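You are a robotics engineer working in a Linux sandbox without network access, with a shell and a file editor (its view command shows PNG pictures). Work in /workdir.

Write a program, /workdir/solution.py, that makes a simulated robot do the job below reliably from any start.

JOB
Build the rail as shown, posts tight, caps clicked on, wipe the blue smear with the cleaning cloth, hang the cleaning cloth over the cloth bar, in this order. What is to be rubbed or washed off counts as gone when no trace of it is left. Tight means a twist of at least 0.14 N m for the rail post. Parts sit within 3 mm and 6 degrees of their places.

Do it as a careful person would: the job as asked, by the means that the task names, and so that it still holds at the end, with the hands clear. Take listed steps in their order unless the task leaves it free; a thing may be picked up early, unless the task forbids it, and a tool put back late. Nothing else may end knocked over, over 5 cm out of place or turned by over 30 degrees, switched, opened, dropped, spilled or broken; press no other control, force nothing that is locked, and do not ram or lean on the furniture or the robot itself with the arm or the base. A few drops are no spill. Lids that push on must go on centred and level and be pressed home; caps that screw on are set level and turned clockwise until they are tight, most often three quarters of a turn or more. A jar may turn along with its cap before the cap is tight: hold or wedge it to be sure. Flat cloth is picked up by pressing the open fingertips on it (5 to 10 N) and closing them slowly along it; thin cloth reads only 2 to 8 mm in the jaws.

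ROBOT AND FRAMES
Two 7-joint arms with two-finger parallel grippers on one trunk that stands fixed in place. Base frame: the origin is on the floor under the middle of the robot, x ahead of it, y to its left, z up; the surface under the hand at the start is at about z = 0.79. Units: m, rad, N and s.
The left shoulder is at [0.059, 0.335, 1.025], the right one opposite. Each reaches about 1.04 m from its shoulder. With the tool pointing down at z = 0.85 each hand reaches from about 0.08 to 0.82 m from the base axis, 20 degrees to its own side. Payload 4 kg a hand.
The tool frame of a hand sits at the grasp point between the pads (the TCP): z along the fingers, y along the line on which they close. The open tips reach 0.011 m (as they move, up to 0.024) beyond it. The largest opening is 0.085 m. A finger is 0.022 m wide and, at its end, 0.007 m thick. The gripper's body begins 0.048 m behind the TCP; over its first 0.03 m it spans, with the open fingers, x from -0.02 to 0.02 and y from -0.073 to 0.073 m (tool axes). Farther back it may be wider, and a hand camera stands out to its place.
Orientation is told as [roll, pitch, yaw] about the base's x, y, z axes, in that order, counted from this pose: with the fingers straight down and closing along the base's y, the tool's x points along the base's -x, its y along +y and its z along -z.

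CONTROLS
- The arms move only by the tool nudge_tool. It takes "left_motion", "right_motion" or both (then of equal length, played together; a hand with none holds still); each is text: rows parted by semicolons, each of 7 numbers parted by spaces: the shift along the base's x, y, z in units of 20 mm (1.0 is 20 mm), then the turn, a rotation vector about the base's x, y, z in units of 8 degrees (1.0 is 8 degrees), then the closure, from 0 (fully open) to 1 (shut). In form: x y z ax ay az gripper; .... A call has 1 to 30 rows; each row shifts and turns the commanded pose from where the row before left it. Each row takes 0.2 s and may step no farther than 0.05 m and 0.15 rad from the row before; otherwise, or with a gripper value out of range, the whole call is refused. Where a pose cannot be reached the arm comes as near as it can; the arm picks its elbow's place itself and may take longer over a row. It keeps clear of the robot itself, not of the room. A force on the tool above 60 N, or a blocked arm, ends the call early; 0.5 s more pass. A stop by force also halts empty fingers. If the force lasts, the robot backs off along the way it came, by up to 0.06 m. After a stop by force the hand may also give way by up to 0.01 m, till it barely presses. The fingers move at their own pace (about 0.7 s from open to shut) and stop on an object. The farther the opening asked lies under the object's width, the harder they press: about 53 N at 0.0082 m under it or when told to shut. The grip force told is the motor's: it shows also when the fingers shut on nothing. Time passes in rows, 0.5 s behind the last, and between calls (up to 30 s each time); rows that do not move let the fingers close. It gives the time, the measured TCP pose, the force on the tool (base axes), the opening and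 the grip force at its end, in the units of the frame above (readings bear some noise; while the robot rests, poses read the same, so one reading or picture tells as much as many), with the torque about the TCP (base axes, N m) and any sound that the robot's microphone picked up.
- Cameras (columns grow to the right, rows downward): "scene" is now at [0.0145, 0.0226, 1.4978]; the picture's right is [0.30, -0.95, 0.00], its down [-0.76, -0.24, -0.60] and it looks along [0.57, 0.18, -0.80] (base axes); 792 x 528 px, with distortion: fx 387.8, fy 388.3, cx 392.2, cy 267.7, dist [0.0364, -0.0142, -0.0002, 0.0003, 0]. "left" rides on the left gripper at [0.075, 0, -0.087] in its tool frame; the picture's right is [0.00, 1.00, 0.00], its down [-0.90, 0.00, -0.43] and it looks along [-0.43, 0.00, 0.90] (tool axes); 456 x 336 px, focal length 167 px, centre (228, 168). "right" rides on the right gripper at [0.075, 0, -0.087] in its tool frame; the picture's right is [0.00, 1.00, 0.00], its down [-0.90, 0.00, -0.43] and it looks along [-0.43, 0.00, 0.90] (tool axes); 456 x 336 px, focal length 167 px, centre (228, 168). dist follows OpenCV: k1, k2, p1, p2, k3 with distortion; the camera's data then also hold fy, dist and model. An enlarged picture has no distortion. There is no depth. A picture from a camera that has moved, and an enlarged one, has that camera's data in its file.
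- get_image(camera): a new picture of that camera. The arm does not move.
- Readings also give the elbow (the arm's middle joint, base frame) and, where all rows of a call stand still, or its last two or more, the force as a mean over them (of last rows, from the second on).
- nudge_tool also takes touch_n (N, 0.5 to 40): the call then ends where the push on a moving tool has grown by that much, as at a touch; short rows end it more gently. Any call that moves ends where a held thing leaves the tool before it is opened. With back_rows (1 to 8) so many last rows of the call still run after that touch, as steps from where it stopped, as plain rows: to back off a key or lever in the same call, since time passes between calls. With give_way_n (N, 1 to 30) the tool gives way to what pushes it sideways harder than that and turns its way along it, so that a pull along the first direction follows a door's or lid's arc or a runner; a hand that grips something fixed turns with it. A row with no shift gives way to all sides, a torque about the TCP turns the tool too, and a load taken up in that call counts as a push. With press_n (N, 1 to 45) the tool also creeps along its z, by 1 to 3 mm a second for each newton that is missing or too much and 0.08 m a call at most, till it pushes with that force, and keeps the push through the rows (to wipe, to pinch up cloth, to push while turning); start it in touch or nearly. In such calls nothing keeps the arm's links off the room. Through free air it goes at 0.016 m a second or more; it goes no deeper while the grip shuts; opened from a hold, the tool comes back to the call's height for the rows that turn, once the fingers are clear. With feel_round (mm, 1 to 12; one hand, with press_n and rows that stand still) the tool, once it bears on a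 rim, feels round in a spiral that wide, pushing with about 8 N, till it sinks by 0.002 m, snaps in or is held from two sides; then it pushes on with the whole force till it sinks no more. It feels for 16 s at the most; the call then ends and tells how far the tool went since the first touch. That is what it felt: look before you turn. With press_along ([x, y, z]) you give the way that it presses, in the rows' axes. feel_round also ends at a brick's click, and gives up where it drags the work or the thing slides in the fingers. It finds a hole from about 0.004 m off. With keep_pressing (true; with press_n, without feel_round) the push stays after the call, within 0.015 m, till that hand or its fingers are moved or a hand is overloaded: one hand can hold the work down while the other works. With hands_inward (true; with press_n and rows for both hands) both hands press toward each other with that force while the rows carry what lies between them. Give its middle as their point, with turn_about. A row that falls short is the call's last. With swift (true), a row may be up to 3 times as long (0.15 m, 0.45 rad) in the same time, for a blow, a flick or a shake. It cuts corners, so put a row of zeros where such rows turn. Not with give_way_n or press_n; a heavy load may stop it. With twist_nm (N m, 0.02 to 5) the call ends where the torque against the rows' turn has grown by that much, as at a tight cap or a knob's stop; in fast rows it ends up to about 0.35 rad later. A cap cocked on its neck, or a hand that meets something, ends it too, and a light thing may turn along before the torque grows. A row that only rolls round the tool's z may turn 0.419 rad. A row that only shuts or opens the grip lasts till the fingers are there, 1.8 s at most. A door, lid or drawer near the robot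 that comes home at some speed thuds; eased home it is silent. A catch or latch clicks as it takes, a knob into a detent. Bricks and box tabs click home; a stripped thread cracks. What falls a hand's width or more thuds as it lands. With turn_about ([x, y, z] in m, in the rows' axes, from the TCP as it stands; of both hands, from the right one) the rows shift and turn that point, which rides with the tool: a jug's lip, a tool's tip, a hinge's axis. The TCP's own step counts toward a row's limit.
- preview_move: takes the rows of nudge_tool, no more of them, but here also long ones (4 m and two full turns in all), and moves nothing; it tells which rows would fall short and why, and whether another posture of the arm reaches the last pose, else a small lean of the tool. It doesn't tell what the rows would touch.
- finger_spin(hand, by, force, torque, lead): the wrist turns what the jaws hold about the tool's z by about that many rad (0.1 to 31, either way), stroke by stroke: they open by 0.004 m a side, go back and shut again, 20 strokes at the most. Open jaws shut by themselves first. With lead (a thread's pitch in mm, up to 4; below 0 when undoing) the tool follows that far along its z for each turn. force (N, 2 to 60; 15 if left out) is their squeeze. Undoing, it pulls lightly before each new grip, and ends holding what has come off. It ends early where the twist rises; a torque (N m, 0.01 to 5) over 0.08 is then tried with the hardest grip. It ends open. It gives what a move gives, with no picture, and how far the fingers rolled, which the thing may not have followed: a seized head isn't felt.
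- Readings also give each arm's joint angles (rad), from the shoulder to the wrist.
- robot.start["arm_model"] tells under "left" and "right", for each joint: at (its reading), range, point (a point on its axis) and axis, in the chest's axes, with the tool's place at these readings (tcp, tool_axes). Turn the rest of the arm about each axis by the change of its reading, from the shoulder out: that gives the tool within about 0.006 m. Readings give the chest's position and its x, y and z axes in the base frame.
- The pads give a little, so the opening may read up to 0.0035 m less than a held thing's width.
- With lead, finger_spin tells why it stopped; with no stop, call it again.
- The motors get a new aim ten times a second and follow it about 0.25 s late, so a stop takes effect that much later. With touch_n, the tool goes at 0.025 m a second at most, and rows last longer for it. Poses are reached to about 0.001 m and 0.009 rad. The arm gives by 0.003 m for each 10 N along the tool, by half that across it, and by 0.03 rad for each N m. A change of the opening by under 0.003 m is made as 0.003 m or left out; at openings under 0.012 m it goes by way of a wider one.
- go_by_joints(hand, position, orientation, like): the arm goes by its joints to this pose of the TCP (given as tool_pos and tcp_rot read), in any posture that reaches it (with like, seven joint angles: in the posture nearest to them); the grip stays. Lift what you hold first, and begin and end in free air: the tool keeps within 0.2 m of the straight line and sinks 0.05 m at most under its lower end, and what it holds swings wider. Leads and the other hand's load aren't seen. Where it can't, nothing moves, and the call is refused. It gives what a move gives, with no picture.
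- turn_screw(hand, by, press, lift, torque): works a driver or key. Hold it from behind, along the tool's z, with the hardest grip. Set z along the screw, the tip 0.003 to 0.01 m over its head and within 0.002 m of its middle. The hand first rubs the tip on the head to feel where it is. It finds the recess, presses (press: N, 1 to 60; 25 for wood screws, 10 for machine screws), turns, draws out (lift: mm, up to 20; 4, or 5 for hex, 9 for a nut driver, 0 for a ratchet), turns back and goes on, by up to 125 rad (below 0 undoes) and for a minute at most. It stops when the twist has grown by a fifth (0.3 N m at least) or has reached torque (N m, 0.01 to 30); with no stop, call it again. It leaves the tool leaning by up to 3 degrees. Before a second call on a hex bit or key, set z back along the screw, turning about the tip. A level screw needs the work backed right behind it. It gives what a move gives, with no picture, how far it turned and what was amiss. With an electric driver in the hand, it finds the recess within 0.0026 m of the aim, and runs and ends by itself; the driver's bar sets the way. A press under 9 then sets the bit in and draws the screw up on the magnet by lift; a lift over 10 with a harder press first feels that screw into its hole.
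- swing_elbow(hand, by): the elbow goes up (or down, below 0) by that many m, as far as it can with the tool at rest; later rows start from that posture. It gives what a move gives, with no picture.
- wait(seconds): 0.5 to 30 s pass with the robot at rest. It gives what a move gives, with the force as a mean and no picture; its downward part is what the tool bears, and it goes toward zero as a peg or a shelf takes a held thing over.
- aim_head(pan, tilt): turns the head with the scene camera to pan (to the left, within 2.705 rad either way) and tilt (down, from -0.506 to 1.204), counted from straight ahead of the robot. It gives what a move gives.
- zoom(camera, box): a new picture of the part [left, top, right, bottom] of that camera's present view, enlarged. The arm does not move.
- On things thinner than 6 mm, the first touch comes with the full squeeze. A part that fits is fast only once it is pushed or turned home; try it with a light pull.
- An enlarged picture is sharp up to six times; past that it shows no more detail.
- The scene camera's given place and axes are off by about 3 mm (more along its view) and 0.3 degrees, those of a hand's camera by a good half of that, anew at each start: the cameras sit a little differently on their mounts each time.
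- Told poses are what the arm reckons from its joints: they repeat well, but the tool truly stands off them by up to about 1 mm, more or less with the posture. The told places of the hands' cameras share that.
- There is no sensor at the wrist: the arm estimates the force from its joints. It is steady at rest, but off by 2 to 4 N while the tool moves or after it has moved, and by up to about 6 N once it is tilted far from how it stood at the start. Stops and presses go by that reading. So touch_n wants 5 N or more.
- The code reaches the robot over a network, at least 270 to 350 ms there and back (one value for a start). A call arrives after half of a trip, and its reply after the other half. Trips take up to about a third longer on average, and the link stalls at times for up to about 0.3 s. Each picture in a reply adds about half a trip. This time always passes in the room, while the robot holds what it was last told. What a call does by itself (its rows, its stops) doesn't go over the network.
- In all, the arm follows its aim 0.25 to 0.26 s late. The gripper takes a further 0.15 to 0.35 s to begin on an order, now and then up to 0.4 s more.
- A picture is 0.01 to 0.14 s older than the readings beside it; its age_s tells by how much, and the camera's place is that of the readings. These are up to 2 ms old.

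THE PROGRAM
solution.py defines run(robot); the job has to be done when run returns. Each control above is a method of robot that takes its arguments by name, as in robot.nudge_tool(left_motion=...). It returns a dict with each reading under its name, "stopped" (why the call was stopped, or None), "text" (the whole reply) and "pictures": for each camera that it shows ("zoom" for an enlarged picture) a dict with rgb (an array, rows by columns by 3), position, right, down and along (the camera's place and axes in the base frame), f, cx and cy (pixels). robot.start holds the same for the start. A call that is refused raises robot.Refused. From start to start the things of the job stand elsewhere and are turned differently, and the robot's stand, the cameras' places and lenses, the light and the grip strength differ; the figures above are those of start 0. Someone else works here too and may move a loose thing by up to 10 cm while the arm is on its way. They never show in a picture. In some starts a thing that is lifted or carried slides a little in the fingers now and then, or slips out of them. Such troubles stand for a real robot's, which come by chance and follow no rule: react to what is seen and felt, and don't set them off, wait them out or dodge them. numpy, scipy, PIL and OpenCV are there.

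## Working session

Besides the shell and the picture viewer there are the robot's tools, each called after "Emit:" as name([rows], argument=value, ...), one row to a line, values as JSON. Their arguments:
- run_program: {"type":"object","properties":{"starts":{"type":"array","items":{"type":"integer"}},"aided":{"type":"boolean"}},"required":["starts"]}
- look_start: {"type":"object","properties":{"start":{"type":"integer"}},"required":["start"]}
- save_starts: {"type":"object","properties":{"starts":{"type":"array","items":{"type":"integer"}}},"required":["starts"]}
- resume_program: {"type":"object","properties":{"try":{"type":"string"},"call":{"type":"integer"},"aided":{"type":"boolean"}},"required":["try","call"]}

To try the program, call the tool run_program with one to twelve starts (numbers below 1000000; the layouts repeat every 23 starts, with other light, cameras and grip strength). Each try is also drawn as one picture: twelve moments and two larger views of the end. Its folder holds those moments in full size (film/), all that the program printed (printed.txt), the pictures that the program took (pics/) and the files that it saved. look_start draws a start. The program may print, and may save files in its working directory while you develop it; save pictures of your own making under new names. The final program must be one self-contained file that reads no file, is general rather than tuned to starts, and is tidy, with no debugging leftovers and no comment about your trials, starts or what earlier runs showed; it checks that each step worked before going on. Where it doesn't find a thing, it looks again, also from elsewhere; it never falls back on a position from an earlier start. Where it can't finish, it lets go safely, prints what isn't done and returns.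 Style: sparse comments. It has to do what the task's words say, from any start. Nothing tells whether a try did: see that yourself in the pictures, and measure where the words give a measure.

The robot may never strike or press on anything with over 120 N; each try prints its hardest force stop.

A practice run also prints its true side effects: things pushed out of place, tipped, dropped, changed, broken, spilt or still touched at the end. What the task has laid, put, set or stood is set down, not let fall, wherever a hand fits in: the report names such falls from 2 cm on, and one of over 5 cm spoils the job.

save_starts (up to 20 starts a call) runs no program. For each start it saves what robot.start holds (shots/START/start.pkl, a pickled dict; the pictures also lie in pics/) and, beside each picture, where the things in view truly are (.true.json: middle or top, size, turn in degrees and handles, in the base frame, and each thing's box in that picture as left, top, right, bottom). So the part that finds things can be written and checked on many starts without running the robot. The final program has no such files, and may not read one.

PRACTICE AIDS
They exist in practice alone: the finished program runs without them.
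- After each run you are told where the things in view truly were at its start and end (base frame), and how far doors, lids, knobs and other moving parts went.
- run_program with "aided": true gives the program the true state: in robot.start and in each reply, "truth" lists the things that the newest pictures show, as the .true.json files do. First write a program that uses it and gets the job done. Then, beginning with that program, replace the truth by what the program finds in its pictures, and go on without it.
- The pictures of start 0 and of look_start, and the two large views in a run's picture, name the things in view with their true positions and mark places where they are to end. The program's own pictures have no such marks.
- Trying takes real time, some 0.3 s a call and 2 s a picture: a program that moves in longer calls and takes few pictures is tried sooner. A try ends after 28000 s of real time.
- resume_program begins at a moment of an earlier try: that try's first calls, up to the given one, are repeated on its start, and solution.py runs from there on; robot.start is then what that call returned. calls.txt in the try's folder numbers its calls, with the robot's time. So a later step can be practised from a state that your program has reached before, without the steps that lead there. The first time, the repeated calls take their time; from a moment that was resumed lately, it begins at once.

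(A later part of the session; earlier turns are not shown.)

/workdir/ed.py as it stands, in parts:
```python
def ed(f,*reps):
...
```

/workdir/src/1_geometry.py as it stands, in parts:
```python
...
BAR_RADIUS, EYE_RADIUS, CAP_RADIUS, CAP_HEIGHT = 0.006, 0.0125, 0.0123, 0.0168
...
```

```bash
cd /workdir && python3 - <<'E'
from ed import ed
ed(8,"heights.max() > BAR_RADIUS and","heights.max() > 0.01 and")
E
./mk; cat src/3_search.py src/4_robot.py
```

```text
unused: ['STUD_TOP']
unused methods: []
long lines: []
1841 solution.py


# ---------------------------------------------------------------- searching the counter

CELL = 0.002
WORKTOP = ((0.16, 0.76), (-0.48, 0.8))


def plan_grid(area, z):
    xs, ys = (np.arange(low, high, CELL) for low, high in area)
    return np.stack(np.broadcast_arrays(xs[:, None], ys[None], z), -1)


def plan_view(view, grid, blockers=()):
    """The picture as seen from above on a level grid, and where it shows that grid."""
    seen = view.shows(grid[1::3, 1::3], blockers).astype(np.uint8)
    seen = cv2.resize(seen, grid.shape[1::-1], interpolation=cv2.INTER_NEAREST)
    return view.read(view.tone, grid), ndimage.binary_erosion(seen, iterations=2, border_value=1)


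def edge_field(views, grid, blockers):
    """Direction of the edges on a grid as a doubled angle, largest on a clear edge."""
    total, count = np.zeros(grid.shape[:2], np.complex64), 0.2
    for view in views:
        image, seen = plan_view(view, grid, blockers)
        if seen.any():
            field = ((cv2.Scharr(image, -1, 0, 1) + 1j * cv2.Scharr(image, -1, 1, 0)) ** 2).sum(-1)
            size = np.abs(field)
            total -= seen * field / (ndimage.maximum_filter(size, 3) + 16 * np.percentile(size[seen], 30) + 1)
        count = count + seen
    return ndimage.gaussian_filter((total / count).astype(np.complex64), 0.7)


def peaks(score, count):
    rows, columns = np.nonzero((score == ndimage.maximum_filter(score, 15)) & (score > 0))
    order = np.argsort(-score[rows, columns])[:count]
    return list(zip(rows[order], columns[order]))


def search(loops, z, views, count, blockers=(), turns=(-np.pi, 0), area=WORKTOP, before=()):
    """The level poses at height z at which the loops lie best on edges, leaving out the edges seen before."""
    size = max(np.linalg.norm(loop[:, :2], axis=1).max() for loop in loops)
    grid = plan_grid([(low - size, high + size) for low, high in area], z + loops[0][0, 2])
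    field = edge_field(views, grid, blockers) - edge_field(before, grid, blockers)
    padded = [fft.next_fast_len(n) for n in field.shape]
    spectrum = fft.fft2(field, padded)
    points, weights = [], []
    for loop in loops:
        corners = np.append(loop[:, 0] + 1j * loop[:, 1], loop[0, 0] + 1j * loop[0, 1]) / CELL
        at = np.linspace(0, len(loop), 960, endpoint=False)
        points.append(np.interp(at, np.arange(len(corners)), corners))
        weights.append(np.exp(2j * np.angle(np.diff(corners)))[at.astype(int)])
    points, weights = np.concatenate(points), np.concatenate(weights)
    margin = int(size / CELL)
    inner = np.s_[margin:field.shape[0] - margin, margin:field.shape[1] - margin]
    best, best_angle = np.zeros((2,) + field[inner].shape)
    for angle in np.arange(turns[0], turns[1] + 1e-6, 2 * CELL / size):
        template, placed = np.zeros(padded, np.complex64), np.round(points * np.exp(1j * angle))
        np.add.at(template, (placed.real.astype(int), placed.imag.astype(int)), weights * np.exp(2j * angle))
        score = fft.ifft2(spectrum * fft.fft2(template).conj()).real[inner] / len(weights)
        best_angle[score > best] = angle
        best = np.maximum(best, score)
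    return [frame(at_height(grid[inner][k], z), turn(best_angle[k] * Z)) for k in peaks(best, count)]


def standing_posts(views, count, blockers):
    """Places from which two upright edges rise, a post's width apart, to a round top."""
    top = COUNTER + BOARD_THICK / 2 + POST_BODY
    grid = plan_grid(WORKTOP, top)
    places, total = grid[..., 0] + 1j * grid[..., 1], 0
    for view in views:
        field = edge_field([view], grid, blockers)
        field, nadir = np.dstack([field.real, field.imag]), view.eye[0] + 1j * view.eye[1]
        outward = np.exp(1j * np.angle(places - nadir))
        samples = [(places + POST_RADIUS * way, 1j * way) for way in np.exp(2j * np.pi * np.arange(12) / 12)]
        for z, side in itertools.product(np.linspace(COUNTER + 0.02, top, 8), (-1j, 1j)):
            shrink = (view.eye[2] - top) / (view.eye[2] - z)
            samples.append((nadir + (places + side * outward * POST_RADIUS - nadir) * shrink, outward))
        for place, way in samples:
            cell = (place - places[0, 0]) / CELL
            found = lookup(field, np.dstack([cell.imag, cell.real]))
            total = total + ((found[..., 0] - 1j * found[..., 1]) * way ** 2).real
    return [frame(grid[k] - POST_BODY * Z) for k in peaks(total, count)]


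def dark_spots(views, count, blockers):
    """Places where something of a cap's size is darker than what surrounds it."""
    grid = plan_grid(WORKTOP, COUNTER + 0.013)
    total, seen_by = 0, 1.0
    for view in views:
        image, seen = plan_view(view, grid, blockers)
        light = np.log(image.mean(-1))
        soft = cv2.GaussianBlur(light, (0, 0), 1.5)
        ring = np.sort([np.roll(soft, np.round(p[:2] / CELL).astype(int), (0, 1)) for p in circle(0.024, count=12)], 0)
        total = total + seen * np.clip(ring[1] - cv2.GaussianBlur(light, (0, 0), 3), -0.1, 0.3)
        seen_by = seen_by + seen
    return [frame(grid[k]) for k in peaks(cv2.GaussianBlur(total / seen_by, (0, 0), 1.5) - 0.02, count)]


def clutter(view, grid, blockers):
    """Low boxes round the things on a grid that stand out from the counter by their colour."""
    coloured = True
    for height in (0.003, 0.028):
        image, seen = plan_view(view, grid + height * Z, blockers)
        tone = cv2.GaussianBlur(2 * np.log(image), (0, 0), 1)
        coloured &= seen & (np.ptp(tone - np.median(tone, (0, 1)), axis=2) > 0.25)
    labels, count = ndimage.label(ndimage.binary_opening(coloured, iterations=3))
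    outlines = [cv2.minAreaRect(grid[labels == k + 1][:, :2].astype(np.float32)) for k in range(count)]
    return [slab(*size, 0, 0.036).moved(frame((*middle, COUNTER), turn(np.radians(angle) * Z)))
            for middle, size, angle in outlines]


def streaks(start, end, radius):
    """The lines that light and shade draw along a lying rod."""
    return [np.array([(start, y, 0), (end, y, 0)]) for y in np.linspace(-radius, radius, 7)]


def guesses(shape, views, blockers, before):
    """Poses at which the views may show a thing of this shape."""
    rest = COUNTER + BOARD_THICK
    if shape is CAP:
        return dark_spots(views, 14, blockers)
    if shape is POST:
        fallen = search(streaks(0, POST_BODY, POST_RADIUS), rest + 0.016, views, 3, blockers, before=before)
        return standing_posts(views, 5, blockers) + [pose @ frame(axes=turn(np.pi / 2 * Y)) for pose in fallen]
    if shape is BAR:
        eyes = [loop for loop, side in BAR.rims if side > 0]
        cradled = search(eyes + [rectangle(0.352, 2 * BAR_RADIUS, 0)], rest + 0.016, views, 3, blockers)
        fallen = search(streaks(-STUD_X, STUD_X, BAR_RADIUS), rest + 0.008, views, 3, blockers, before=before)
        return [pose for pair in zip(cradled, fallen) for pose in pair]
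    return search([rectangle(0.26, TRAY_WIDTH, TRAY_HEIGHT)], rest, views, 5, blockers)


def slants(shape, pose, eye):
    """Poses of a long lying thing that look alike from one eye, with either end higher or lower."""
    half = shape.solids[0].half.max() * (Z if shape is POST else X)
    ends = apply(pose, [shape.middle - half, shape.middle + half])
    for rises in itertools.product((-0.009, 0, 0.009, 0.018), repeat=2):
        a, b = ends + (eye - ends) * (rises / (eye - ends)[:, 2])[:, None]
        axes = turn(swing(ends[1] - ends[0], b - a)) @ pose[:3, :3]
        yield frame((a + b) / 2 - axes @ shape.middle, axes)


def recognise(shape, guess, views, blockers=()):
    """The best fit of a loose thing near a rough pose; a cap is tried every way up, a long thing at several slants."""
    tilt = {BAR: (0.2, 0.02, 0.02), TRAY: (0.05, 0.02, 0.02), POST: (0.03, 0.03, 0), CAP: (0.08, 0.08, 0)}[shape]

    def fitted(pose, doubt, tilt=tilt, model=shape):
        return fit(model, pose, views, (doubt,) * 3 + tilt, frame(apply(pose, shape.middle), pose[:3, :3]), blockers)

    def right_way_round(pose, mark):
        ways = [fitted(way, 0.001) for way in (pose, pose @ frame(2 * shape.middle, turn(np.pi * X)))]
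        return max(ways, key=lambda way: fitted(way.pose, 0.0005, (0, 0, 0), mark).evidence)

    if shape is CAP:
        leans = [0 * X] + [lean * level(k * np.pi / 3) for lean in (0.6, 1.4) for k in range(6)]
        fits = [fitted(frame(guess[:3, 3], turn(lean)), 0.004, (0.25, 0.25, 0)) for lean in leans]
        return right_way_round(max(fits, key=lambda found: found.evidence).pose, CAP_HOLE)
    fits = [fitted(guess, doubt) for doubt in (0.003, 0.005, 0.009)]
    has_fallen = shape is POST and guess[2, 2] < 0.5
    if views and (has_fallen or shape is not POST and max(found.quality for found in fits) < 0.5):
        fits += [fitted(pose, 0.005) for pose in slants(shape, guess, views[0].eye)]
        for doubt, rolls in ((0.009, (0, 0.8, 1.6, 2.4) if shape is BAR else (0,)), (0.004, (0,))):
            pose = max(fits, key=lambda found: found.quality + found.support).pose
            fits += [fitted(pose @ frame(axes=turn(roll * X)), doubt) for roll in rolls]
    best = max(fits, key=lambda found: found.quality + found.support)
    return right_way_round(best.pose, POST_PIN) if has_fallen else best


# ---------------------------------------------------------------- the robot

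class Setback(Exception):
    """A step did not go as planned and has to be taken up afresh."""


class Stuck(Setback):
    """A setback that is unlikely to pass."""


def persist(step, is_done, recover, tries):
    """Repeat a step till it is done, recovering from setbacks; raise the last of them if it never is."""
    reason = "it took too many tries"
    while tries > 0 and not is_done():
        tries -= 1
        try:
            step()
        except Setback as setback:
            reason, tries = str(setback), tries // 2 if isinstance(setback, Stuck) else tries
            with suppress(Setback):
                recover()
    if not is_done():
        raise Setback(reason)


def attitude(facing, lean=0.0):
    """Tool axes with the camera's side turned to `facing`, and the wrist leaning away from that side."""
    return turn(facing * Z) @ turn(-lean * Y) @ np.diag([1.0, -1.0, -1.0])


def bearing_from(side, point):
    return heading(np.asarray(point) - SHOULDER[side])


def posture(side, pose):
    """Stretch, forearm twist, wrist bend and tool roll of the elbow-up arm at a tool pose."""
    reach = apply(pose, -WRIST * Z) - SHOULDER[side]
    stretch, along = np.linalg.norm(reach), unit(reach)
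    elbow_axis = unit(np.cross(Z, along))
    cosine = np.clip((UPPER_ARM ** 2 + stretch ** 2 - FOREARM ** 2) / (2 * UPPER_ARM * stretch), -1, 1)
    forearm = unit(reach - UPPER_ARM * (cosine * along + np.sqrt(1 - cosine ** 2) * np.cross(along, elbow_axis)))
    hinge = unit(np.cross(forearm, pose[:3, 2]))
    roll = np.arctan2(pose[:3, 0] @ hinge, -pose[:3, 1] @ hinge)
    return stretch, angle_between(hinge, elbow_axis), angle_between(forearm, pose[:3, 2]), roll


def strain(side, pose):
    """0 where the arm is at ease, 1 where one of its joints comes near its limit."""
    stretch, twist, bend, roll = posture(side, pose)
    return max(0.0, (stretch - 0.62) / 0.095, (0.36 - stretch) / 0.09, (twist - 1.2) / 0.9, (bend - 1.6) / 0.35,
               (0.7 - bend) / 0.45, (abs(roll) - 1.7) / 1.15) ** 2


def route(side, waypoints, step, first_roll=None):
    """Poses along the waypoints, turning the way that keeps the last joint inside its range."""
    keys = []
    for pose in waypoints:
        tilt = swing(-Z, pose[:3, 2])
        roll = posture(side, pose)[3] if keys or first_roll is None else first_roll
        about = bearing_from(side, apply(pose, -WRIST * Z)) + roll
        keys.append(np.array([*pose[:3, 3], *tilt, about + wrap(heading(turn(-tilt) @ pose[:3, 0]) - about)]))
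    poses = waypoints[:1]
    for a, b in zip(keys, keys[1:]):
        count = int(max(np.linalg.norm((b - a)[:3]) / step, np.linalg.norm((b - a)[3:]) / 0.12)) + 1
        poses += [frame(key[:3], turn(key[3:6]) @ attitude(key[6])) for key in np.linspace(a, b, count + 1)[1:]]
    return poses


class Hand:
    def __init__(self, rig, side):
        self.rig, self.side = rig, side
        self.closure = 0.0
        self.part = self.hold = None

    def reading(self, name):
        return np.asarray(self.rig.state[f"{self.side}_{name}"], float)

    @property
    def pose(self):
        axes = Rotation.from_euler("xyz", self.reading("tcp_rot")).as_matrix() @ TOOL_DOWN
        return frame(self.reading("tool_pos"), axes)

    @property
    def opening(self):
        return float(np.clip(self.reading("width"), 0, FULL_OPENING))

    def solids(self):
        tool, elbow, shoulder = self.pose, self.reading("elbow"), SHOULDER[self.side]
        arm = [rod(shoulder - 0.3 * Z, shoulder + 0.05 * Z, 0.06), rod(elbow, apply(tool, -WRIST * Z), 0.055),
               rod(shoulder, elbow + 0.05 * unit(elbow - shoulder), 0.07)]
        return arm + [s.moved(tool) for s in finger_solids(self.opening) + hand_solids(self.opening)]

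    def upright(self, position, roll=0.0, lean=0.0):
        return frame(position, attitude(bearing_from(self.side, position) + roll, lean))

    def route(self, waypoints, step):
        roll = self.reading("joint angles")[6] * (-1 if self.side == "left" else 1)
        return route(self.side, [self.pose] + list(waypoints), step, roll)

    def grips(self, width):
        return max(width - 0.0035, 0.0008) < self.opening < width + 0.0035 and self.reading("grasp_force") > 3

    def has_slipped(self):
        return self.part is not None and not self.grips(self.part.how.width)

    def wants_unwinding(self):
        return abs(self.reading("joint angles")[0]) > 1.7 and self.reading("grasp_force") < 3

    def nudge(self, steps, **options):
        """Play (shift, turn) steps; tells whether they ended at the touch asked for."""
        # A post that slides down to its pin stops no call, so it goes in short ones.
        size = 3 if self.part and self.part.shape is POST and not options else 30
        for k in range(0, len(steps), size):
            rows = [[*shift / 0.02, *np.degrees(twist) / 8, self.closure] for shift, twist in steps[k:k + size]]
            motion = "; ".join(" ".join(f"{value:.5f}" for value in row) for row in rows)
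            stopped = self.rig.call("nudge_tool", **{f"{self.side}_motion": motion}, **options)["stopped"]
            if self.has_slipped():
                raise Setback(f"the {self.part.shape.name} has slipped")
            if stopped and ("as was asked" in stopped or "feel_round" in options):
                return True
            if stopped:
                raise Setback(stopped)
        return False

    def follow(self, *waypoints, step=0.03, **options):
        poses = self.route(waypoints, step)
        steps = [(b[:3, 3] - a[:3, 3], rotvec(b[:3, :3] @ a[:3, :3].T)) for a, b in zip(poses, poses[1:])]
        return self.nudge(steps, **options)

    def move(self, *waypoints, step=0.03):
        self.follow(*waypoints, step=step)
        for allowed in (0.003, 0.008):
            miss = inverse(self.pose) @ waypoints[-1]
            if np.linalg.norm(miss[:3, 3]) + 0.1 * np.linalg.norm(rotvec(miss[:3, :3])) < allowed:
                return
            self.follow(waypoints[-1], step=0.01)
        raise Setback(f"the {self.side} hand did not get where it was sent")

    def shift(self, by, step=0.01, **options):
        count = int(np.linalg.norm(by) / step) + 1
        return self.nudge([(np.divide(by, count), 0 * Z)] * count, **options)

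    def stand(self, rows=1, **options):
        self.nudge([(0 * Z, 0 * Z)] * rows, **options)

    def settle(self, goal, points=(0 * Z,)):
        """Trim the pose till the given points of the tool stand over the places that the goal gives them."""
        for allowed in np.linspace(0.0003, 0.0006, 7):
            miss = apply(goal, points) - apply(self.pose, points)
            twist = rotvec(goal[:3, :3] @ self.pose[:3, :3].T)
            if np.abs(miss * (1, 1, 0.3)).max() < allowed and np.linalg.norm(twist) < 0.015:
                return
            if len(points) == 1 and np.linalg.norm(twist) < 0.01:
                twist = 0 * Z
            lever = self.pose[:3, :3] @ np.mean(points, 0)
            self.nudge([(0.7 * (miss.mean(0) - np.cross(twist, lever)), 0.7 * twist)])

    def open_to(self, opening):
        closure = float(np.clip(1 - opening / FULL_OPENING, 0, 1))
        if closure != self.closure:
            self.closure = closure
            self.stand()


class Rig:
    """The robot: its latest readings, its hands and its cameras."""

    def __init__(self, robot):
        self.robot, self.state, self.snaps = robot, dict(robot.start), 0
        self.hands = {side: Hand(self, side) for side in SHOULDER}
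        self.lenses, self.mounts, self.corrections = {}, {}, {}
        for camera in ("scene", "left", "right"):
            self.corrections[camera] = np.eye(4)
            self.learn(camera)

    def call(self, name, **arguments):
        try:
            reply = getattr(self.robot, name)(**arguments)
        except self.robot.Refused as refusal:
            raise Setback(f"{name} was refused: {refusal}") from None
        self.state.update(reply)
        self.snaps += any("heard" in line and ("snap" in line or "click" in line) for line in reply["text"].split("\n"))
        return reply

    def carrier(self, camera):
        return self.hands[camera].pose if camera in self.hands else np.eye(4)

    def learn(self, camera):
        self.lenses[camera] = View(self.call("get_image", camera=camera)["pictures"][camera], np.eye(4), ())
        self.mounts[camera] = inverse(self.carrier(camera)) @ self.lenses[camera].told

    def aim_head(self, pan, tilt):
        self.call("aim_head", pan=pan, tilt=tilt)
        self.learn("scene")

    def look(self, camera, point, radius):
        """A list with an enlarged view of the space round a point, or an empty one where the camera can't see it."""
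        lens, pose = self.lenses[camera], self.carrier(camera) @ self.mounts[camera]
        blockers = [solid for hand in self.hands.values() for solid in hand.solids()]
        local = apply(inverse(pose), point)
        if local[2] < 0.03:
            return []
        size = np.array(lens.rgb.shape[1::-1], float)
        centre = lens.centre + lens.f * local[:2] / local[2]
        if (centre < 0).any() or (centre > size).any():
            return []
        half = size * np.clip(lens.f[1] * radius * np.linalg.norm(local) / local[2] ** 2 / size[1], 1 / 12, 1 / 2)
        centre = np.clip(centre, half, size - half)
        corners = np.clip([centre - half, centre + half], 0, size).ravel().tolist()
        picture = self.call("zoom", camera=camera, box=corners)["pictures"]["zoom"]
        return [View(picture, self.corrections[camera], blockers)]

    def watch(self, camera, shape, pose):
        return [view for point, radius in shape.sights for view in self.look(camera, apply(pose, point), radius)]
```

Emit:
run_program(starts=[238,241])

```text
start 238: the program ran to its end; ended at 832 s after 432 calls; force stops 0; side effects: none; picture: runs/039_start238/film.png
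truly, at the start (base frame, m): rail foot middle [0.401, -0.042, 0.804], turned -99.0 degrees; cloth bar middle [0.33, 0.41, 0.814], turned -90.0 degrees; drip tray middle [0.394, 0.41, 0.807], turned -90.0 degrees; rail post middle [0.458, 0.34, 0.899], turned -90.0 degrees; end cap middle [0.386, 0.231, 0.806], turned -57.0 degrees; rail post middle [0.458, 0.27, 0.899], turned -90.0 degrees; end cap middle [0.452, 0.498, 0.806], turned 86.0 degrees; cleaning cloth middle [0.764, -0.401, 0.808], its own corners [[0.797, -0.413, 0.801], [0.784, -0.437, 0.812], [0.721, -0.425, 0.81], [0.714, -0.412, 0.798]], 15% lying open; blue smear middle [0.655, -0.385, 0.794], turned -90.0 degrees; parts board middle [0.4, 0.41, 0.801], turned -90.0 degrees
truly, at the end (base frame, m): rail foot middle [0.401, -0.041, 0.804], turned -99.0 degrees; cloth bar middle [0.401, -0.042, 0.99], turned -99.0 degrees; drip tray middle [0.401, -0.041, 0.807], turned -99.0 degrees; rail post middle [0.43, 0.142, 0.906], turned -113.0 degrees; end cap middle [0.373, -0.225, 1.005], turned -15.0 degrees; rail post middle [0.373, -0.225, 0.906], turned -142.0 degrees; end cap middle [0.43, 0.142, 1.005], turned 48.0 degrees; cleaning cloth middle [0.4, -0.044, 0.925], its own corners [[0.402, -0.006, 0.841], [0.395, -0.026, 0.841], [0.377, -0.09, 0.852], [0.41, -0.084, 0.838]], 6% lying open; blue smear middle [0.655, -0.385, 0.794], turned -90.0 degrees; parts board middle [0.4, 0.41, 0.801], turned -90.0 degrees; sponge middle [0.6, 0.535, 0.806]
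truly, parts that move: right mirror door turns from 0 (shut) to 105 (open) degrees: 0 at the start, 0 to 0 on the way, 0 at the end; top drawer slides from 0 (shut) to 420 (open) mm: 0 at the start, 0 to 0 on the way, 0 at the end; flip plug turns from 0 (shut) to 90 (open) degrees: 90 at the start, 90 to 90 on the way, 90 at the end; right cupboard door turns from 0 (shut) to 100 (open) degrees: 0 at the start, 0 to 0 on the way, 0 at the end; middle drawer slides from 0 (shut) to 420 (open) mm: 0 at the start, 0 to 0 on the way, 0 at the end; left cupboard door turns from 0 (shut) to 100 (open) degrees: 0 at the start, 0 to 0 on the way, 0 at the end; tap lever turns from 0 (shut) to 24 (open) degrees: -0 at the start, -0 to -0 on the way, -0 at the end
The rail is built, the smear is wiped off and the cloth hangs over the bar.

start 241: the program ran to its end; ended at 1024 s after 503 calls; force stops 0; side effects: none; picture: runs/039_start241/film.png
truly, at the start (base frame, m): rail foot middle [0.41, -0.157, 0.804], turned -79.0 degrees; cloth bar middle [0.317, 0.315, 0.814], turned -91.0 degrees; drip tray middle [0.381, 0.314, 0.807], turned -91.0 degrees; rail post middle [0.445, 0.243, 0.899], turned -91.0 degrees; end cap middle [0.492, 0.417, 0.803], turned -1.0 degrees; rail post middle [0.444, 0.173, 0.899], turned -91.0 degrees; end cap middle [0.452, 0.07, 0.798], turned -132.0 degrees; cleaning cloth middle [0.764, -0.501, 0.808], its own corners [[0.797, -0.513, 0.801], [0.784, -0.537, 0.812], [0.721, -0.525, 0.81], [0.714, -0.512, 0.798]], 15% lying open; blue smear middle [0.655, -0.485, 0.794], turned -90.0 degrees; parts board middle [0.387, 0.314, 0.801], turned -91.0 degrees
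truly, at the end (base frame, m): rail foot middle [0.41, -0.157, 0.804], turned -79.0 degrees; cloth bar middle [0.41, -0.156, 0.99], turned -79.0 degrees; drip tray middle [0.409, -0.158, 0.807], turned -79.0 degrees; rail post middle [0.374, 0.026, 0.906], turned -123.0 degrees; end cap middle [0.374, 0.026, 1.005], turned -30.0 degrees; rail post middle [0.445, -0.34, 0.906], turned -78.0 degrees; end cap middle [0.445, -0.34, 1.005], turned 168.0 degrees; cleaning cloth middle [0.413, -0.175, 0.925], its own corners [[0.404, -0.145, 0.853], [0.404, -0.158, 0.829], [0.399, -0.222, 0.841], [0.438, -0.209, 0.85]], 6% lying open; blue smear middle [0.655, -0.485, 0.794], turned -90.0 degrees; parts board middle [0.387, 0.314, 0.801], turned -91.0 degrees; sponge middle [0.6, 0.435, 0.806]
truly, parts that move: right mirror door turns from 0 (shut) to 105 (open) degrees: 0 at the start, 0 to 0 on the way, 0 at the end; top drawer slides from 0 (shut) to 420 (open) mm: 0 at the start, 0 to 0 on the way, 0 at the end; flip plug turns from 0 (shut) to 90 (open) degrees: 90 at the start, 90 to 90 on the way, 90 at the end; right cupboard door turns from 0 (shut) to 100 (open) degrees: 0 at the start, 0 to 0 on the way, 0 at the end; middle drawer slides from 0 (shut) to 420 (open) mm: 0 at the start, 0 to 0 on the way, 0 at the end; left cupboard door turns from 0 (shut) to 100 (open) degrees: 0 at the start, 0 to 0 on the way, 0 at the end; tap lever turns from 0 (shut) to 24 (open) degrees: -0 at the start, -0 to -0 on the way, -0 at the end
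The rail is built, the smear is wiped off and the cloth hangs over the bar.
```

```bash
cd /workdir && cat src/5_planning.py src/6_place.py
```

```text
# ---------------------------------------------------------------- planning

@dataclass
class Handling:
    shape: Shape
    width: float        # between the pads
    squeeze: float      # the opening to ask for
    axis: np.ndarray    # the jaws close across it
    spots: list         # (point, cost) of the places to grip
    depth: float        # how far the tips reach past the spot
    play: tuple         # how far it may shift and turn in the jaws, in tool axes
    mouths: list        # the points that have to meet its seat
    entry: float        # how far it slides onto the seat


HANDLING = {how.shape: how for how in (
    Handling(TRAY, TRAY_WIDTH, TRAY_WIDTH - 0.004, X,
             [((x, 0, 0.014), 25 * abs(x)) for x in np.linspace(-0.09, 0.09, 7)],
             0.0055, (0.003, 0.0005, 0.002, 0.01, 0.03, 0.005), [-0.13 * X, 0.13 * X], FOOT_THICK - RECESS_FLOOR),
    Handling(POST, 2 * POST_RADIUS, 0.0, Z, [(0.16 * Z, 0.0), (0.135 * Z, 0.1)],
             0.01, (0.002, 0.0005, 0.003, 0.005, 0.03, 0.005), [0 * Z], 0.009),
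    Handling(BAR, 2 * BAR_RADIUS, 0.0, X, [(x * X, 60 * abs(x)) for x in np.linspace(-0.04, 0.04, 5)],
             0.012, (0.003, 0.0005, 0.002, 0.05, 0.02, 0.004), [(x, 0, -0.006) for x in STUDS], 0.023),
    Handling(CAP, 2 * CAP_RADIUS, 0.0, Z, [(0 * Z, 0.0)],
             0.0055, (0.002, 0.0005, 0.002, 0.02, 0.08, 0.02), [-CAP_HEIGHT / 2 * Z], 0.009))}
TRAY_BY_WALL = replace(HANDLING[TRAY], width=TRAY_WALL, squeeze=0.0,
                       spots=[(spot + side * (TRAY_WIDTH - TRAY_WALL) / 2 * Y, cost)
                              for spot, cost in HANDLING[TRAY].spots for side in (-1, 1)])
CAP_BY_FACES = replace(HANDLING[CAP], width=CAP_HEIGHT, axis=Y)
POST_BY_PIN = replace(HANDLING[POST], width=2 * PIN_RADIUS, play=(0.003, 0.0005, 0.005, 0.005, 0.12, 0.005))
LEANS = (0.0, 0.2, 0.4, 0.6, 0.8, 0.95, -0.3, -0.55)
FACINGS = np.arange(24) * np.pi / 12
JAW_PLAY = 0.016
LOOK_HEIGHT = 1.09


def clearance(obstacles, points):
    middle = (points.min(0) + points.max(0)) / 2
    reach = np.linalg.norm(points.max(0) - middle) + 0.03
    return min([0.03] + [s.distance(points).min() for s in obstacles if s.distance(middle) < reach])


def crowding(obstacles, pose, opening):
    """A cost for how little the hand may be off sideways before it meets something."""
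    points = apply(pose, hand_points(round(opening, 3)))
    gap = clearance(obstacles, points)
    if gap > 0.01 or gap < 0.0012:
        return 0.0 if gap > 0.01 else np.inf
    for slack, cost in ((0.009, 0.0), (0.004, 0.7), (0.0015, 2.0)):
        if all(clearance(obstacles, points + slack * way) > 0.0012 for way in (X, -X, Y, -Y)):
            return cost
    return np.inf


def cheapest(options, *extras, enough=np.inf):
    """The (cost, option) with the least cost once the extras, which are slow to work out, are added."""
    best = (np.inf, None)
    for cost, option in sorted(options, key=lambda pair: pair[0]):
        if cost >= best[0] or enough <= 0:
            break
        for extra in extras:
            cost += extra(option) if cost < best[0] else 0
        enough -= cost < np.inf
        if cost < best[0]:
            best = (cost, option)
    return best


def effort(side, *poses, limit=1.0):
    """A cost for working at these tool poses; infinite where the arm can't."""
    worst = max(strain(side, pose) for pose in poses)
    return np.inf if worst > limit else 1.5 * worst + 0.1 * abs(posture(side, poses[0])[3])


def tilt_of(pose):
    return angle_between(pose[:3, 2], Z)


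def backed_off(shape, grip):
    return shifted(grip, -grip[:3, 2] * (0.07 if shape is POST else 0.05))


def grips(how, pose):
    """(cost, tool pose) for closing the jaws across a part."""
    axis = pose[:3, :3] @ how.axis
    slope = turn(swing(Z, pose[:3, 2]) * (how.shape is TRAY and tilt_of(pose) > 0.1))
    if abs(axis[2]) > 0.99:
        facings = [(facing, 0.0) for facing in FACINGS]
    else:
        skews = (0.0, -0.3, 0.3) if how.shape is CAP else (0.0,)
        facings = [(heading(axis) + half + skew, 3 * abs(skew)) for half in (0, np.pi) for skew in skews]
    bites = list(itertools.product((1, 0.65, 0.3), (0, -0.005, 0.005) if how.shape is CAP else (0,)))
    for (facing, skew_cost), lean, (spot, spot_cost) in itertools.product(facings, LEANS, how.spots):
        axes = slope @ attitude(facing, lean)
        for share, aside in bites:
            position = apply(pose, spot) + axes @ (aside, 0, share * how.depth - tip_reach(how.width))
            yield skew_cost + spot_cost + abs(lean) + 3 * (1 - share) + 600 * abs(aside), frame(position, axes)


def twins(shape, pose):
    """The poses in which a part looks the same."""
    if shape is BAR:
        return [pose @ frame(axes=turn(np.pi * axis)) for axis in (0 * X, X, Y, Z)]
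    return [pose @ frame(axes=turn(angle * Z)) for angle in ((0, np.pi) if shape is TRAY else FACINGS)]


def nearest_twin(shape, pose, like):
    if shape in (POST, CAP):
        return frame(pose[:3, 3], turn(swing(like[:3, 2], pose[:3, 2])) @ like[:3, :3])
    return max(twins(shape, pose), key=lambda twin: np.trace(twin[:3, :3].T @ like[:3, :3]))


def centred(how, hold):
    """A part's pose in the tool once the jaws have centred it and laid it along the pads."""
    axis, pads = hold[:3, :3] @ how.axis, frame(0.012 * Z)
    twist = swing(hold[:3, 1], hold[1, 1] * Y) if how.shape is TRAY else swing(axis, axis * (1, 0, 1))
    hold = pads @ frame(axes=turn(twist)) @ inverse(pads) @ hold
    return shifted(hold, -min((apply(hold, spot)[1] for spot, _ in how.spots), key=abs) * Y)


def plan_release(side, how, grip, hold, goals, obstacles, limit=0.9):
    """The (cost, tool pose) that best brings a part, held so in the tool, to one of the (cost, pose) goals."""
    roll, sweep = posture(side, grip)[3], how.shape.corners[:, 0].max()
    releases = [(cost, goal @ inverse(hold)) for cost, goal in goals]
    return cheapest([(cost, release) for cost, release in releases if release[2, 2] < 0.1],
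                    lambda release: effort(side, release, shifted(release, 0.045 * Z), limit=limit),
                    lambda release: 0.15 * abs(posture(side, release)[3] - roll),
                    lambda release: 5 * sweep * angle_between(release[:3, 1], grip[:3, 1]),
                    lambda release: crowding(obstacles, release, how.width + JAW_PLAY))


def plan_grip(side, how, pose, goals_for, obstacles):
    """The tool pose of the best grip on a part; goals_for tells where it may go in a given hold."""
    opening = how.width + JAW_PLAY
    body = hand_points(round(opening, 3))
    if how is TRAY_BY_WALL:
        body = body[body[:, 2] < 0]

    def delivery(grip):
        hold = inverse(grip) @ pose
        if clearance(how.shape.at(hold), body) < 0.002:
            return np.inf
        return plan_release(side, how, grip, hold, goals_for(hold), obstacles)[0]

    def room(grip):
        cost = crowding(obstacles, grip, opening)
        if cost < np.inf:
            cost += crowding(obstacles, grip, how.width) + crowding(obstacles, backed_off(how.shape, grip), opening)
        return cost

    options = [(cost + effort(side, grip, backed_off(how.shape, grip)), grip) for cost, grip in grips(how, pose)]
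    return cheapest(options, room, delivery, enough=40)[1]


def plan_route(hand, goal, obstacles, room_on_counter):
    """Waypoints that take a hand to a goal clear of the obstacles; a part is carried low and well over the counter."""
    start, body = hand.pose, hand_points(round(hand.opening, 2))
    if hand.part:
        body = np.vstack([body] + [solid.surface(0.008) for solid in hand.part.shape.at(hand.hold)])
    ends = [(pose[:3, 3], clearance(obstacles, apply(pose, body))) for pose in (start, goal)]
    most_strain = max(1.15, strain(hand.side, start) + 0.1)

    def raised(pose, z):
        return shifted(pose, max(z - pose[2, 3], 0) * Z)

    def cost(waypoints):
        path = np.array([pose[:3, 3] for pose in [start] + waypoints])
        lengths, points = np.linalg.norm(np.diff(path, axis=0), axis=1), np.linspace(path[:-1], path[1:], 9)
        if hand.part:
            fall = points[..., 2] - path[:, 2].min() + 0.03
            lengths *= 1 + 25 * (fall * np.clip(5 - 50 * room_on_counter(points), 1, 8)).mean(0)
        return lengths.sum() + 0.01 * len(waypoints)

    def blocked(waypoints, margin):
        poses = hand.route(waypoints, 0.015)
        for k in np.argsort(np.arange(len(poses)) * 0.618 % 1):
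            needed = min([margin] + [gap - 0.003 + 0.2 * apart(poses[k][:3, 3], end) for end, gap in ends])
            if clearance(obstacles, apply(poses[k], body)) < needed or strain(hand.side, poses[k]) > most_strain:
                return np.inf
        return 0.0

    options = [[goal]]
    for z in min(start[2, 3], goal[2, 3]) + np.array([0, 0.025, 0.06, 0.12, 0.18, 0.24, 0.3]):
        options.append([raised(start, z), raised(goal, z), goal])
        for radius, way in itertools.product((0.06, 0.11, 0.18), FACINGS[::3]):
            via = frame(at_height(goal[:3, 3] + radius * level(way), z), goal[:3, :3])
            options.append([raised(start, z), via, raised(via, goal[2, 3]), raised(goal, z), goal])
            options.append([raised(start, z), shifted(raised(start, z), radius * level(way)), raised(goal, z), goal])
    options = [(cost(waypoints), waypoints) for waypoints in options]
    for margin in (0.016, 0.004):
        waypoints = cheapest(options, lambda option: blocked(option, margin))[1]
        if waypoints:
            return waypoints
    raise Setback(f"the {hand.side} hand finds no free way")


# ---------------------------------------------------------------- the workplace and what is known of it

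SURE = 0.4
ON_THE_COUNTER = (0.004, 0.004, 0, 0, 0, 0.02)
ROUGHLY_FLAT = (0.005, 0.005, 0.005, 0.004, 0.004, 0.02)
CAMERA_DOUBT = np.array([0.002] * 3 + [0.004] * 3)


class Part:
    """A part of the rail: its seat on the foot, where it was last seen, and how far it is fitted."""

    def __init__(self, shape, seat):
        self.shape, self.seat, self.how = shape, frame(seat), HANDLING[shape]
        self.pose = None
        self.seated = self.fast = False
        self.offers = 0


class Workplace:
    def __init__(self, rig):
        self.rig, self.hand = rig, rig.hands["left"]
        self.foot = self.board = self.basin = None
        self.fixtures, self.first_views = [], []
        self.unready, self.surveyed, self.rail_lost = ["right", "left"], False, False
        self.head_aims = itertools.cycle([(0.3, 0.93), (0.1, 1.0), (0.5, 0.85)])
        bar_z = FOOT_THICK + POST_BODY + BAR_RADIUS
        self.posts = [Part(POST, (-x, 0, FOOT_THICK)) for x in STUDS]
        self.bar = Part(BAR, bar_z * Z)
        caps = [Part(CAP, (-x, 0, bar_z + BAR_RADIUS + CAP_HEIGHT / 2)) for x in STUDS]
        self.parts = [Part(TRAY, RECESS_FLOOR * Z)] + self.posts + [self.bar] + caps

    # ---- the model

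    def things(self, *but):
        """Solids of the foot and of the parts, in a hand or not."""
        solids = FOOT.at(self.foot)
        for part in self.parts:
            if part not in but and part.pose is not None:
                solids += part.shape.at(self.hand.pose @ self.hand.hold if part is self.hand.part else part.pose)
        return solids

    def obstacles(self, *but):
        if self.board is None:
            return []
        return self.fixtures + [s.moved(self.board) for s in BOARD.solids + BOARD_FITTINGS] + self.things(*but)

    def furnish(self):
        self.fixtures = TRUNK + [s.moved(self.basin) for s in FURNITURE] + [s.moved(self.board) for s in BYSTANDERS]

    def room_on_counter(self, points):
        """How far points lie from where things would fall off the counter or into the basin."""
        below = apply(inverse(self.basin), points) * (1, 1, 0) - 0.15 * Z
        return np.minimum(-COUNTER_TOP.distance(below), BASIN_AREA.distance(below))

    def set_foot(self, pose):
        for part in self.parts:
            if part.seated:
                part.pose = pose @ inverse(self.foot) @ part.pose
        self.foot = pose

    # ---- moving about

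    def home(self, hand):
        return hand.upright(SHOULDER[hand.side] * (1, 0.95, 1) + (0.36, 0, 0.105))

    def unwind(self):
        """Bring the working arm home in the elbow-up posture, with its joints in the middle of their ranges."""
        hand, home = self.hand, self.home(self.hand)
        hand.shift(max(home[2, 3] - hand.pose[2, 3], 0) * Z, step=0.03)
        self.rig.call("go_by_joints", hand=hand.side, position=home[:3, 3].tolist(), like=[0, 0.2, 0, 1.5, 0, 1.5, 0],
                      orientation=Rotation.from_matrix(home[:3, :3] @ TOOL_DOWN).as_euler("xyz").tolist())

    def travel(self, goal):
        """Go to a pose; an empty hand whose shoulder has wound itself up goes by way of home."""
        for _ in range(2):
            if self.hand.wants_unwinding():
                with suppress(Setback):
                    self.take_free_way(self.home(self.hand))
                with suppress(Setback):
                    if self.hand.pose[2, 3] > 1.07:
                        self.unwind()
            self.take_free_way(goal)
            if not self.hand.wants_unwinding():
                return

    def take_free_way(self, goal):
        hand, shoulder = self.hand, SHOULDER[self.hand.side]
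        other = [solid for other in self.rig.hands.values() if other is not hand for solid in other.solids()]
        hand.move(*plan_route(hand, goal, self.obstacles(hand.part) + other, self.room_on_counter))
        sideways = np.cross(unit(apply(goal, -WRIST * Z) - shoulder), Z)
        if abs(sideways @ (hand.reading("elbow") - shoulder)) > 0.12:
            self.rig.call("swing_elbow", hand=hand.side, by=0.3)

    def park(self):
        """Take the working hand out of the way of the other one and of the head's view."""
        hand = self.hand
        if hand.pose[2, 3] < 1.3:
            self.travel(self.home(hand))
            if hand.side == "right":
                hand.move(hand.upright(SHOULDER["right"] + (0.42, 0.015, 0.53), lean=1.3))

    def use(self, side):
        if side != self.hand.side:
            self.park()
            self.hand = self.rig.hands[side]
        if self.hand.pose[2, 3] > 1.3:
            self.hand.move(self.home(self.hand))
        return self.hand

    def use_for(self, point):
        """Go on with the working hand if it stands upright over this point with ease, else with the better one."""
        strains = {side: strain(side, hand.upright(point)) for side, hand in self.rig.hands.items()}
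        return self.use(self.hand.side if strains[self.hand.side] < 0.3 else min(strains, key=strains.get))

    def get_ready(self):
        self.unready.reverse()
        self.hand = self.rig.hands[self.unready[-1]]
        self.unwind()
        self.park()
        self.unready.pop()

    def edge_home(self):
        self.hand.shift((self.home(self.hand) - self.hand.pose)[:3, 3] / 2, step=0.03)

    def look_afresh(self):
        pan, tilt = next(self.head_aims)
        self.rig.aim_head(pan, tilt)
        self.park()

    def prepare(self):
        persist(self.get_ready, lambda: not self.unready, self.edge_home, tries=8)
        persist(self.survey, lambda: self.surveyed, self.look_afresh, tries=5)
        self.take_stock()

    # ---- looking

    def wide_view(self):
        camera = self.rig.mounts["scene"]
        return self.rig.look("scene", apply(camera, Z), 2.0)

    def find_flat(self, shape, views, blockers=()):
        """The pose of the foot or the board on the counter; the fit leaves room for the head camera's errors."""
        rough = search([loop for loop, _ in shape.rims], COUNTER, views, 10, blockers)
        rough = [guess for guess in rough if self.room_on_counter(guess[:3, 3]) > 0.035
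                 and clearance(blockers, apply(guess, 0.9 * shape.solids[0].surface(0.03))) >= 0][:3]
        fits = [fit(shape, guess, self.rig.watch("scene", shape, guess), ROUGHLY_FLAT, None, blockers)
                for guess in rough]
        fits = [found for found in fits if found.quality > SURE and found.support > 1.3 * SURE]
        if not fits:
            raise Setback(f"the {shape.name} is not to be seen")
        pose = max(fits, key=lambda found: found.evidence).pose
        return frame(at_height(pose[:3, 3], COUNTER), turn(heading(pose[:3, 0]) * Z))

    def find_basin(self, views):
        found = search([BASIN_OUTLINE], COUNTER, views, 1, turns=(-0.1, 0.1), area=((0.55, 1.1), (-0.5, 0.3)))
        if not found:
            raise Setback("the basin is not to be seen")
        self.basin = found[0]

    def true_up(self, side):
        """Correct a hand's camera by views of the foot from all round."""
        hand, views = self.use(side), []
        spot = apply(self.foot, -0.05 * np.sign(SHOULDER[side][1]) * X)
        for z, roll in ((1.03, -0.6), (0.92, -1.7), (0.92, 0.0), (0.92, 1.7), (1.03, 0.9)):
            self.travel(hand.upright(at_height(spot, z), roll))
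            views += [view for x in (-0.09, 0.09) for view in self.rig.look(side, apply(self.foot, x * X), 0.11)]
        (foot,), quality = fit_camera([(FOOT, self.foot)], views, CAMERA_DOUBT, loose=True)
        if quality < 0.55:
            self.rig.corrections[side][:] = np.eye(4)
            raise Setback(f"the {side} camera's views of the foot don't agree")
        self.foot = foot

    def survey(self):
        """Find the foot, the board and the basin, and true up the three cameras on them."""
        views = self.wide_view()
        self.find_basin(views)
        foot = self.find_flat(FOOT, views)
        self.foot, self.board = foot, self.find_flat(BOARD, views, FOOT.at(foot))
        for post, peg in zip(self.posts, PEGS):
            post.pose = self.board @ frame(at_height(peg, BOARD_THICK))
        self.furnish()
        for side in ("right", "left"):
            self.true_up(side)
        self.park()
        board = fit(BOARD, self.board, self.rig.watch("left", BOARD, self.board), ON_THE_COUNTER)
        if board.quality < 0.8 * SURE:
            raise Setback("the cameras don't agree on the parts board")
        self.board = board.pose
        known = [(FOOT, self.foot), (BOARD, self.board)]
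        fit_camera(known, [view for thing in known for view in self.rig.watch("scene", *thing)], 2 * CAMERA_DOUBT)
        self.find_basin(views)
        self.furnish()
        self.surveyed = True

    def viewpoint(self, target, views, blockers):
        """A pose from which the working hand's camera sees a point from a new side."""
        hand, options = self.hand, []
        offsets = [0 * X] + [radius * level(way) for radius in (0.08, 0.16, 0.24) for way in FACINGS[::2]]
        for offset, roll in itertools.product(offsets, (0.0, -0.8, 0.8, -1.6, 1.6)):
            pose = hand.upright(at_height(target + offset, LOOK_HEIGHT), roll)
            camera = pose @ self.rig.mounts[hand.side]
            right, down, depth = apply(inverse(camera), target)
            if abs(right) < 0.8 * depth and -0.7 * depth < down < 0.15 * depth:
                news = min([0.75] + [angle_between(camera[:3, 3] - target, view.eye - target) for view in views])
                way = apart(pose[:3, 3], hand.pose[:3, 3]) + 0.1 * angle_between(pose[:3, 0], hand.pose[:3, 0])
                options.append((effort(hand.side, pose) + way + 2 * depth - 2.5 * news, pose))

        def extra(pose):
            eye = (pose @ self.rig.mounts[hand.side])[:3, 3]
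            hidden = any(solid.hides(eye, target, 0.008) for solid in blockers if solid.distance(target) > 0.02)
            return 3.0 * hidden + crowding(obstacles, pose, FULL_OPENING)

        obstacles = self.obstacles()
        pose = cheapest(options, extra)[1]
        if pose is None:
            raise Setback("there is no place to look from")
        return pose

    def inspect(self, part, guess):
        """Look at a guessed pose from several sides, and take the part to be there if its shape fits."""
        shape, blockers = part.shape, self.things(part)
        middle = apply(guess, shape.middle)
        if apart(middle, SHOULDER[self.hand.side]) > 0.65:
            self.use_for(at_height(middle, LOOK_HEIGHT))
        views = self.rig.watch("scene", shape, guess)
        for _ in range(2):
            self.travel(self.viewpoint(middle, views, self.obstacles(part)))
            views += self.rig.watch(self.hand.side, shape, guess)
        found = recognise(shape, guess, views, blockers)
        if found.quality > SURE:
            part.pose = found.pose
        return found.quality > SURE

    def overview(self):
        rig, side = self.rig, self.hand.side
        below = apply(self.hand.pose, (0.02, 0, 0.3))
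        views = [view for y in (-0.1, 0.42) for view in rig.look("scene", (self.basin[0, 3] - 0.33, y, COUNTER), 0.26)]
        return views + [view for y in (-0.13, 0.13) for view in rig.look(side, below + y * self.hand.pose[:3, 1], 0.18)]

    def candidates(self, part, views):
        """Rough poses for a part over the counter and apart from the known things, the likeliest first."""
        shape, known = part.shape, self.things(part)
        poses = [pose for pose in guesses(shape, views, known, self.first_views)
                 if self.room_on_counter(apply(pose, shape.middle)) > -0.012
                 and clearance(known, apply(pose, [shape.middle])) > -0.003]
        if shape in (TRAY, BAR):
            return poses
        fits = [recognise(shape, pose, views, known) if shape is POST else
                fit(shape, pose, views, (0.004, 0.004, 0.004, 0.3, 0.3, 0), blockers=known) for pose in poses]
        return [found.pose for found in sorted(fits, key=lambda found: -found.quality) if found.quality > 0.6 * SURE]

    def locate(self, part):
        """Measure a loose part where it was last seen; if it is gone, search from one place after another."""
        if part.pose is not None and self.inspect(part, part.pose):
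            return
        part.pose, tried = None, []
        for spot in (self.board[:3, 3], apply(self.board, 0.25 * X), self.foot[:3, 3], apply(self.board, -0.12 * X)):
            hand = self.use_for(at_height(spot, 1.1))
            self.travel(hand.upright(at_height(spot, 1.1)))
            views = self.overview()
            self.track_board(views)
            for guess in self.candidates(part, views)[:4]:
                if all(np.abs(guess - pose)[:3, 3].max() > 0.008 for pose in tried):
                    tried.append(guess)
                    if self.inspect(part, guess):
                        return
        raise Stuck(f"the {part.shape.name} is not to be found")

    def track_board(self, views):
        found = fit(BOARD, self.board, views, ON_THE_COUNTER, blockers=self.things())
        with suppress(Setback):
            self.board = found.pose if found.quality > SURE else self.find_flat(BOARD, views, FOOT.at(self.foot))

    def take_stock(self):
        views = self.overview()
        for part in self.parts:
            if part.pose is None:
                part.pose = next(iter(self.candidates(part, views)), None)
        self.first_views = views[:2]
        behind = apply(self.board, plan_grid(((-0.4, 0.12), (0.11, 0.4)), 0))
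        for view in self.rig.look("scene", behind.mean((0, 1)), 0.2):
            self.fixtures += clutter(view, behind, self.things())

    def rail_shape(self):
        shape = FOOT
        for post in self.posts:
            if post.fast:
                shape = shape.joined(POST, post.seat)
        return shape

    def rail_blockers(self):
        return self.things(*(post for post in self.posts if post.fast))[len(FOOT.solids):]

    def track_rail(self, near=None, views=()):
        """Measure the rail round a point with the working hand's camera, and if need be with the head's too."""
        below = at_height(self.foot[:3, 3] if near is None else near, COUNTER + FOOT_THICK)
        if near is not None:
            radius = 0.08 if apart(below, self.foot[:3, 3]) > 0.1 else 0.2
            views = [*views, *self.rig.look(self.hand.side, below, radius)]

        def measured(views):
            doubt = (0.003, 0.003, 0, 0, 0, 0.012)
            return fit(self.rail_shape(), self.foot, views, doubt, frame(below), self.rail_blockers())

        found = measured(views)
        if found.quality < 1.2 * SURE:
            found = measured([*views, *self.rig.watch("scene", FOOT, self.foot)])
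        if found.quality < 0.8 * SURE:
            self.find_rail()
            raise Setback("the rail is not where it was")
        self.set_foot(found.pose)

    def find_rail(self):
        self.rail_lost = True
        self.set_foot(self.find_flat(FOOT, self.wide_view()))
        self.rail_lost = False

    def measure_hold(self, at_seat=True):
        """Measure the part in the working hand, and its seat on the rail."""
        hand, shape = self.hand, self.hand.part.shape
        held, pads = hand.pose @ hand.hold, hand.pose @ frame(0.012 * Z)
        views = self.rig.watch(hand.side, shape, held) or self.rig.look(hand.side, apply(pads, 0.04 * X), 0.06)
        if at_seat:
            more = views if shape is CAP else self.rig.watch("scene", FOOT, self.foot) if shape is TRAY else []
            self.track_rail((self.foot @ hand.part.seat)[:3, 3], more)
        from_head = self.rig.watch("scene", shape, held)
        if at_seat and shape is BAR:
            rail_views = from_head + self.rig.watch("scene", FOOT, self.foot)
            fit_camera([(self.rail_shape(), self.foot)], rail_views, CAMERA_DOUBT / 2)
        plays = [np.multiply(hand.part.how.play, (doubt, 1, doubt, 1, doubt, 1)) for doubt in (1, 3)]
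        near, far = (fit(shape, held, views + from_head, play, pads, self.things(hand.part)) for play in plays)
        found = far if far.quality > near.quality + 0.08 else near
        if found.quality < SURE:
            raise Setback(f"the {shape.name} is not seen well in the hand")
        hand.hold = inverse(hand.pose) @ found.pose
```

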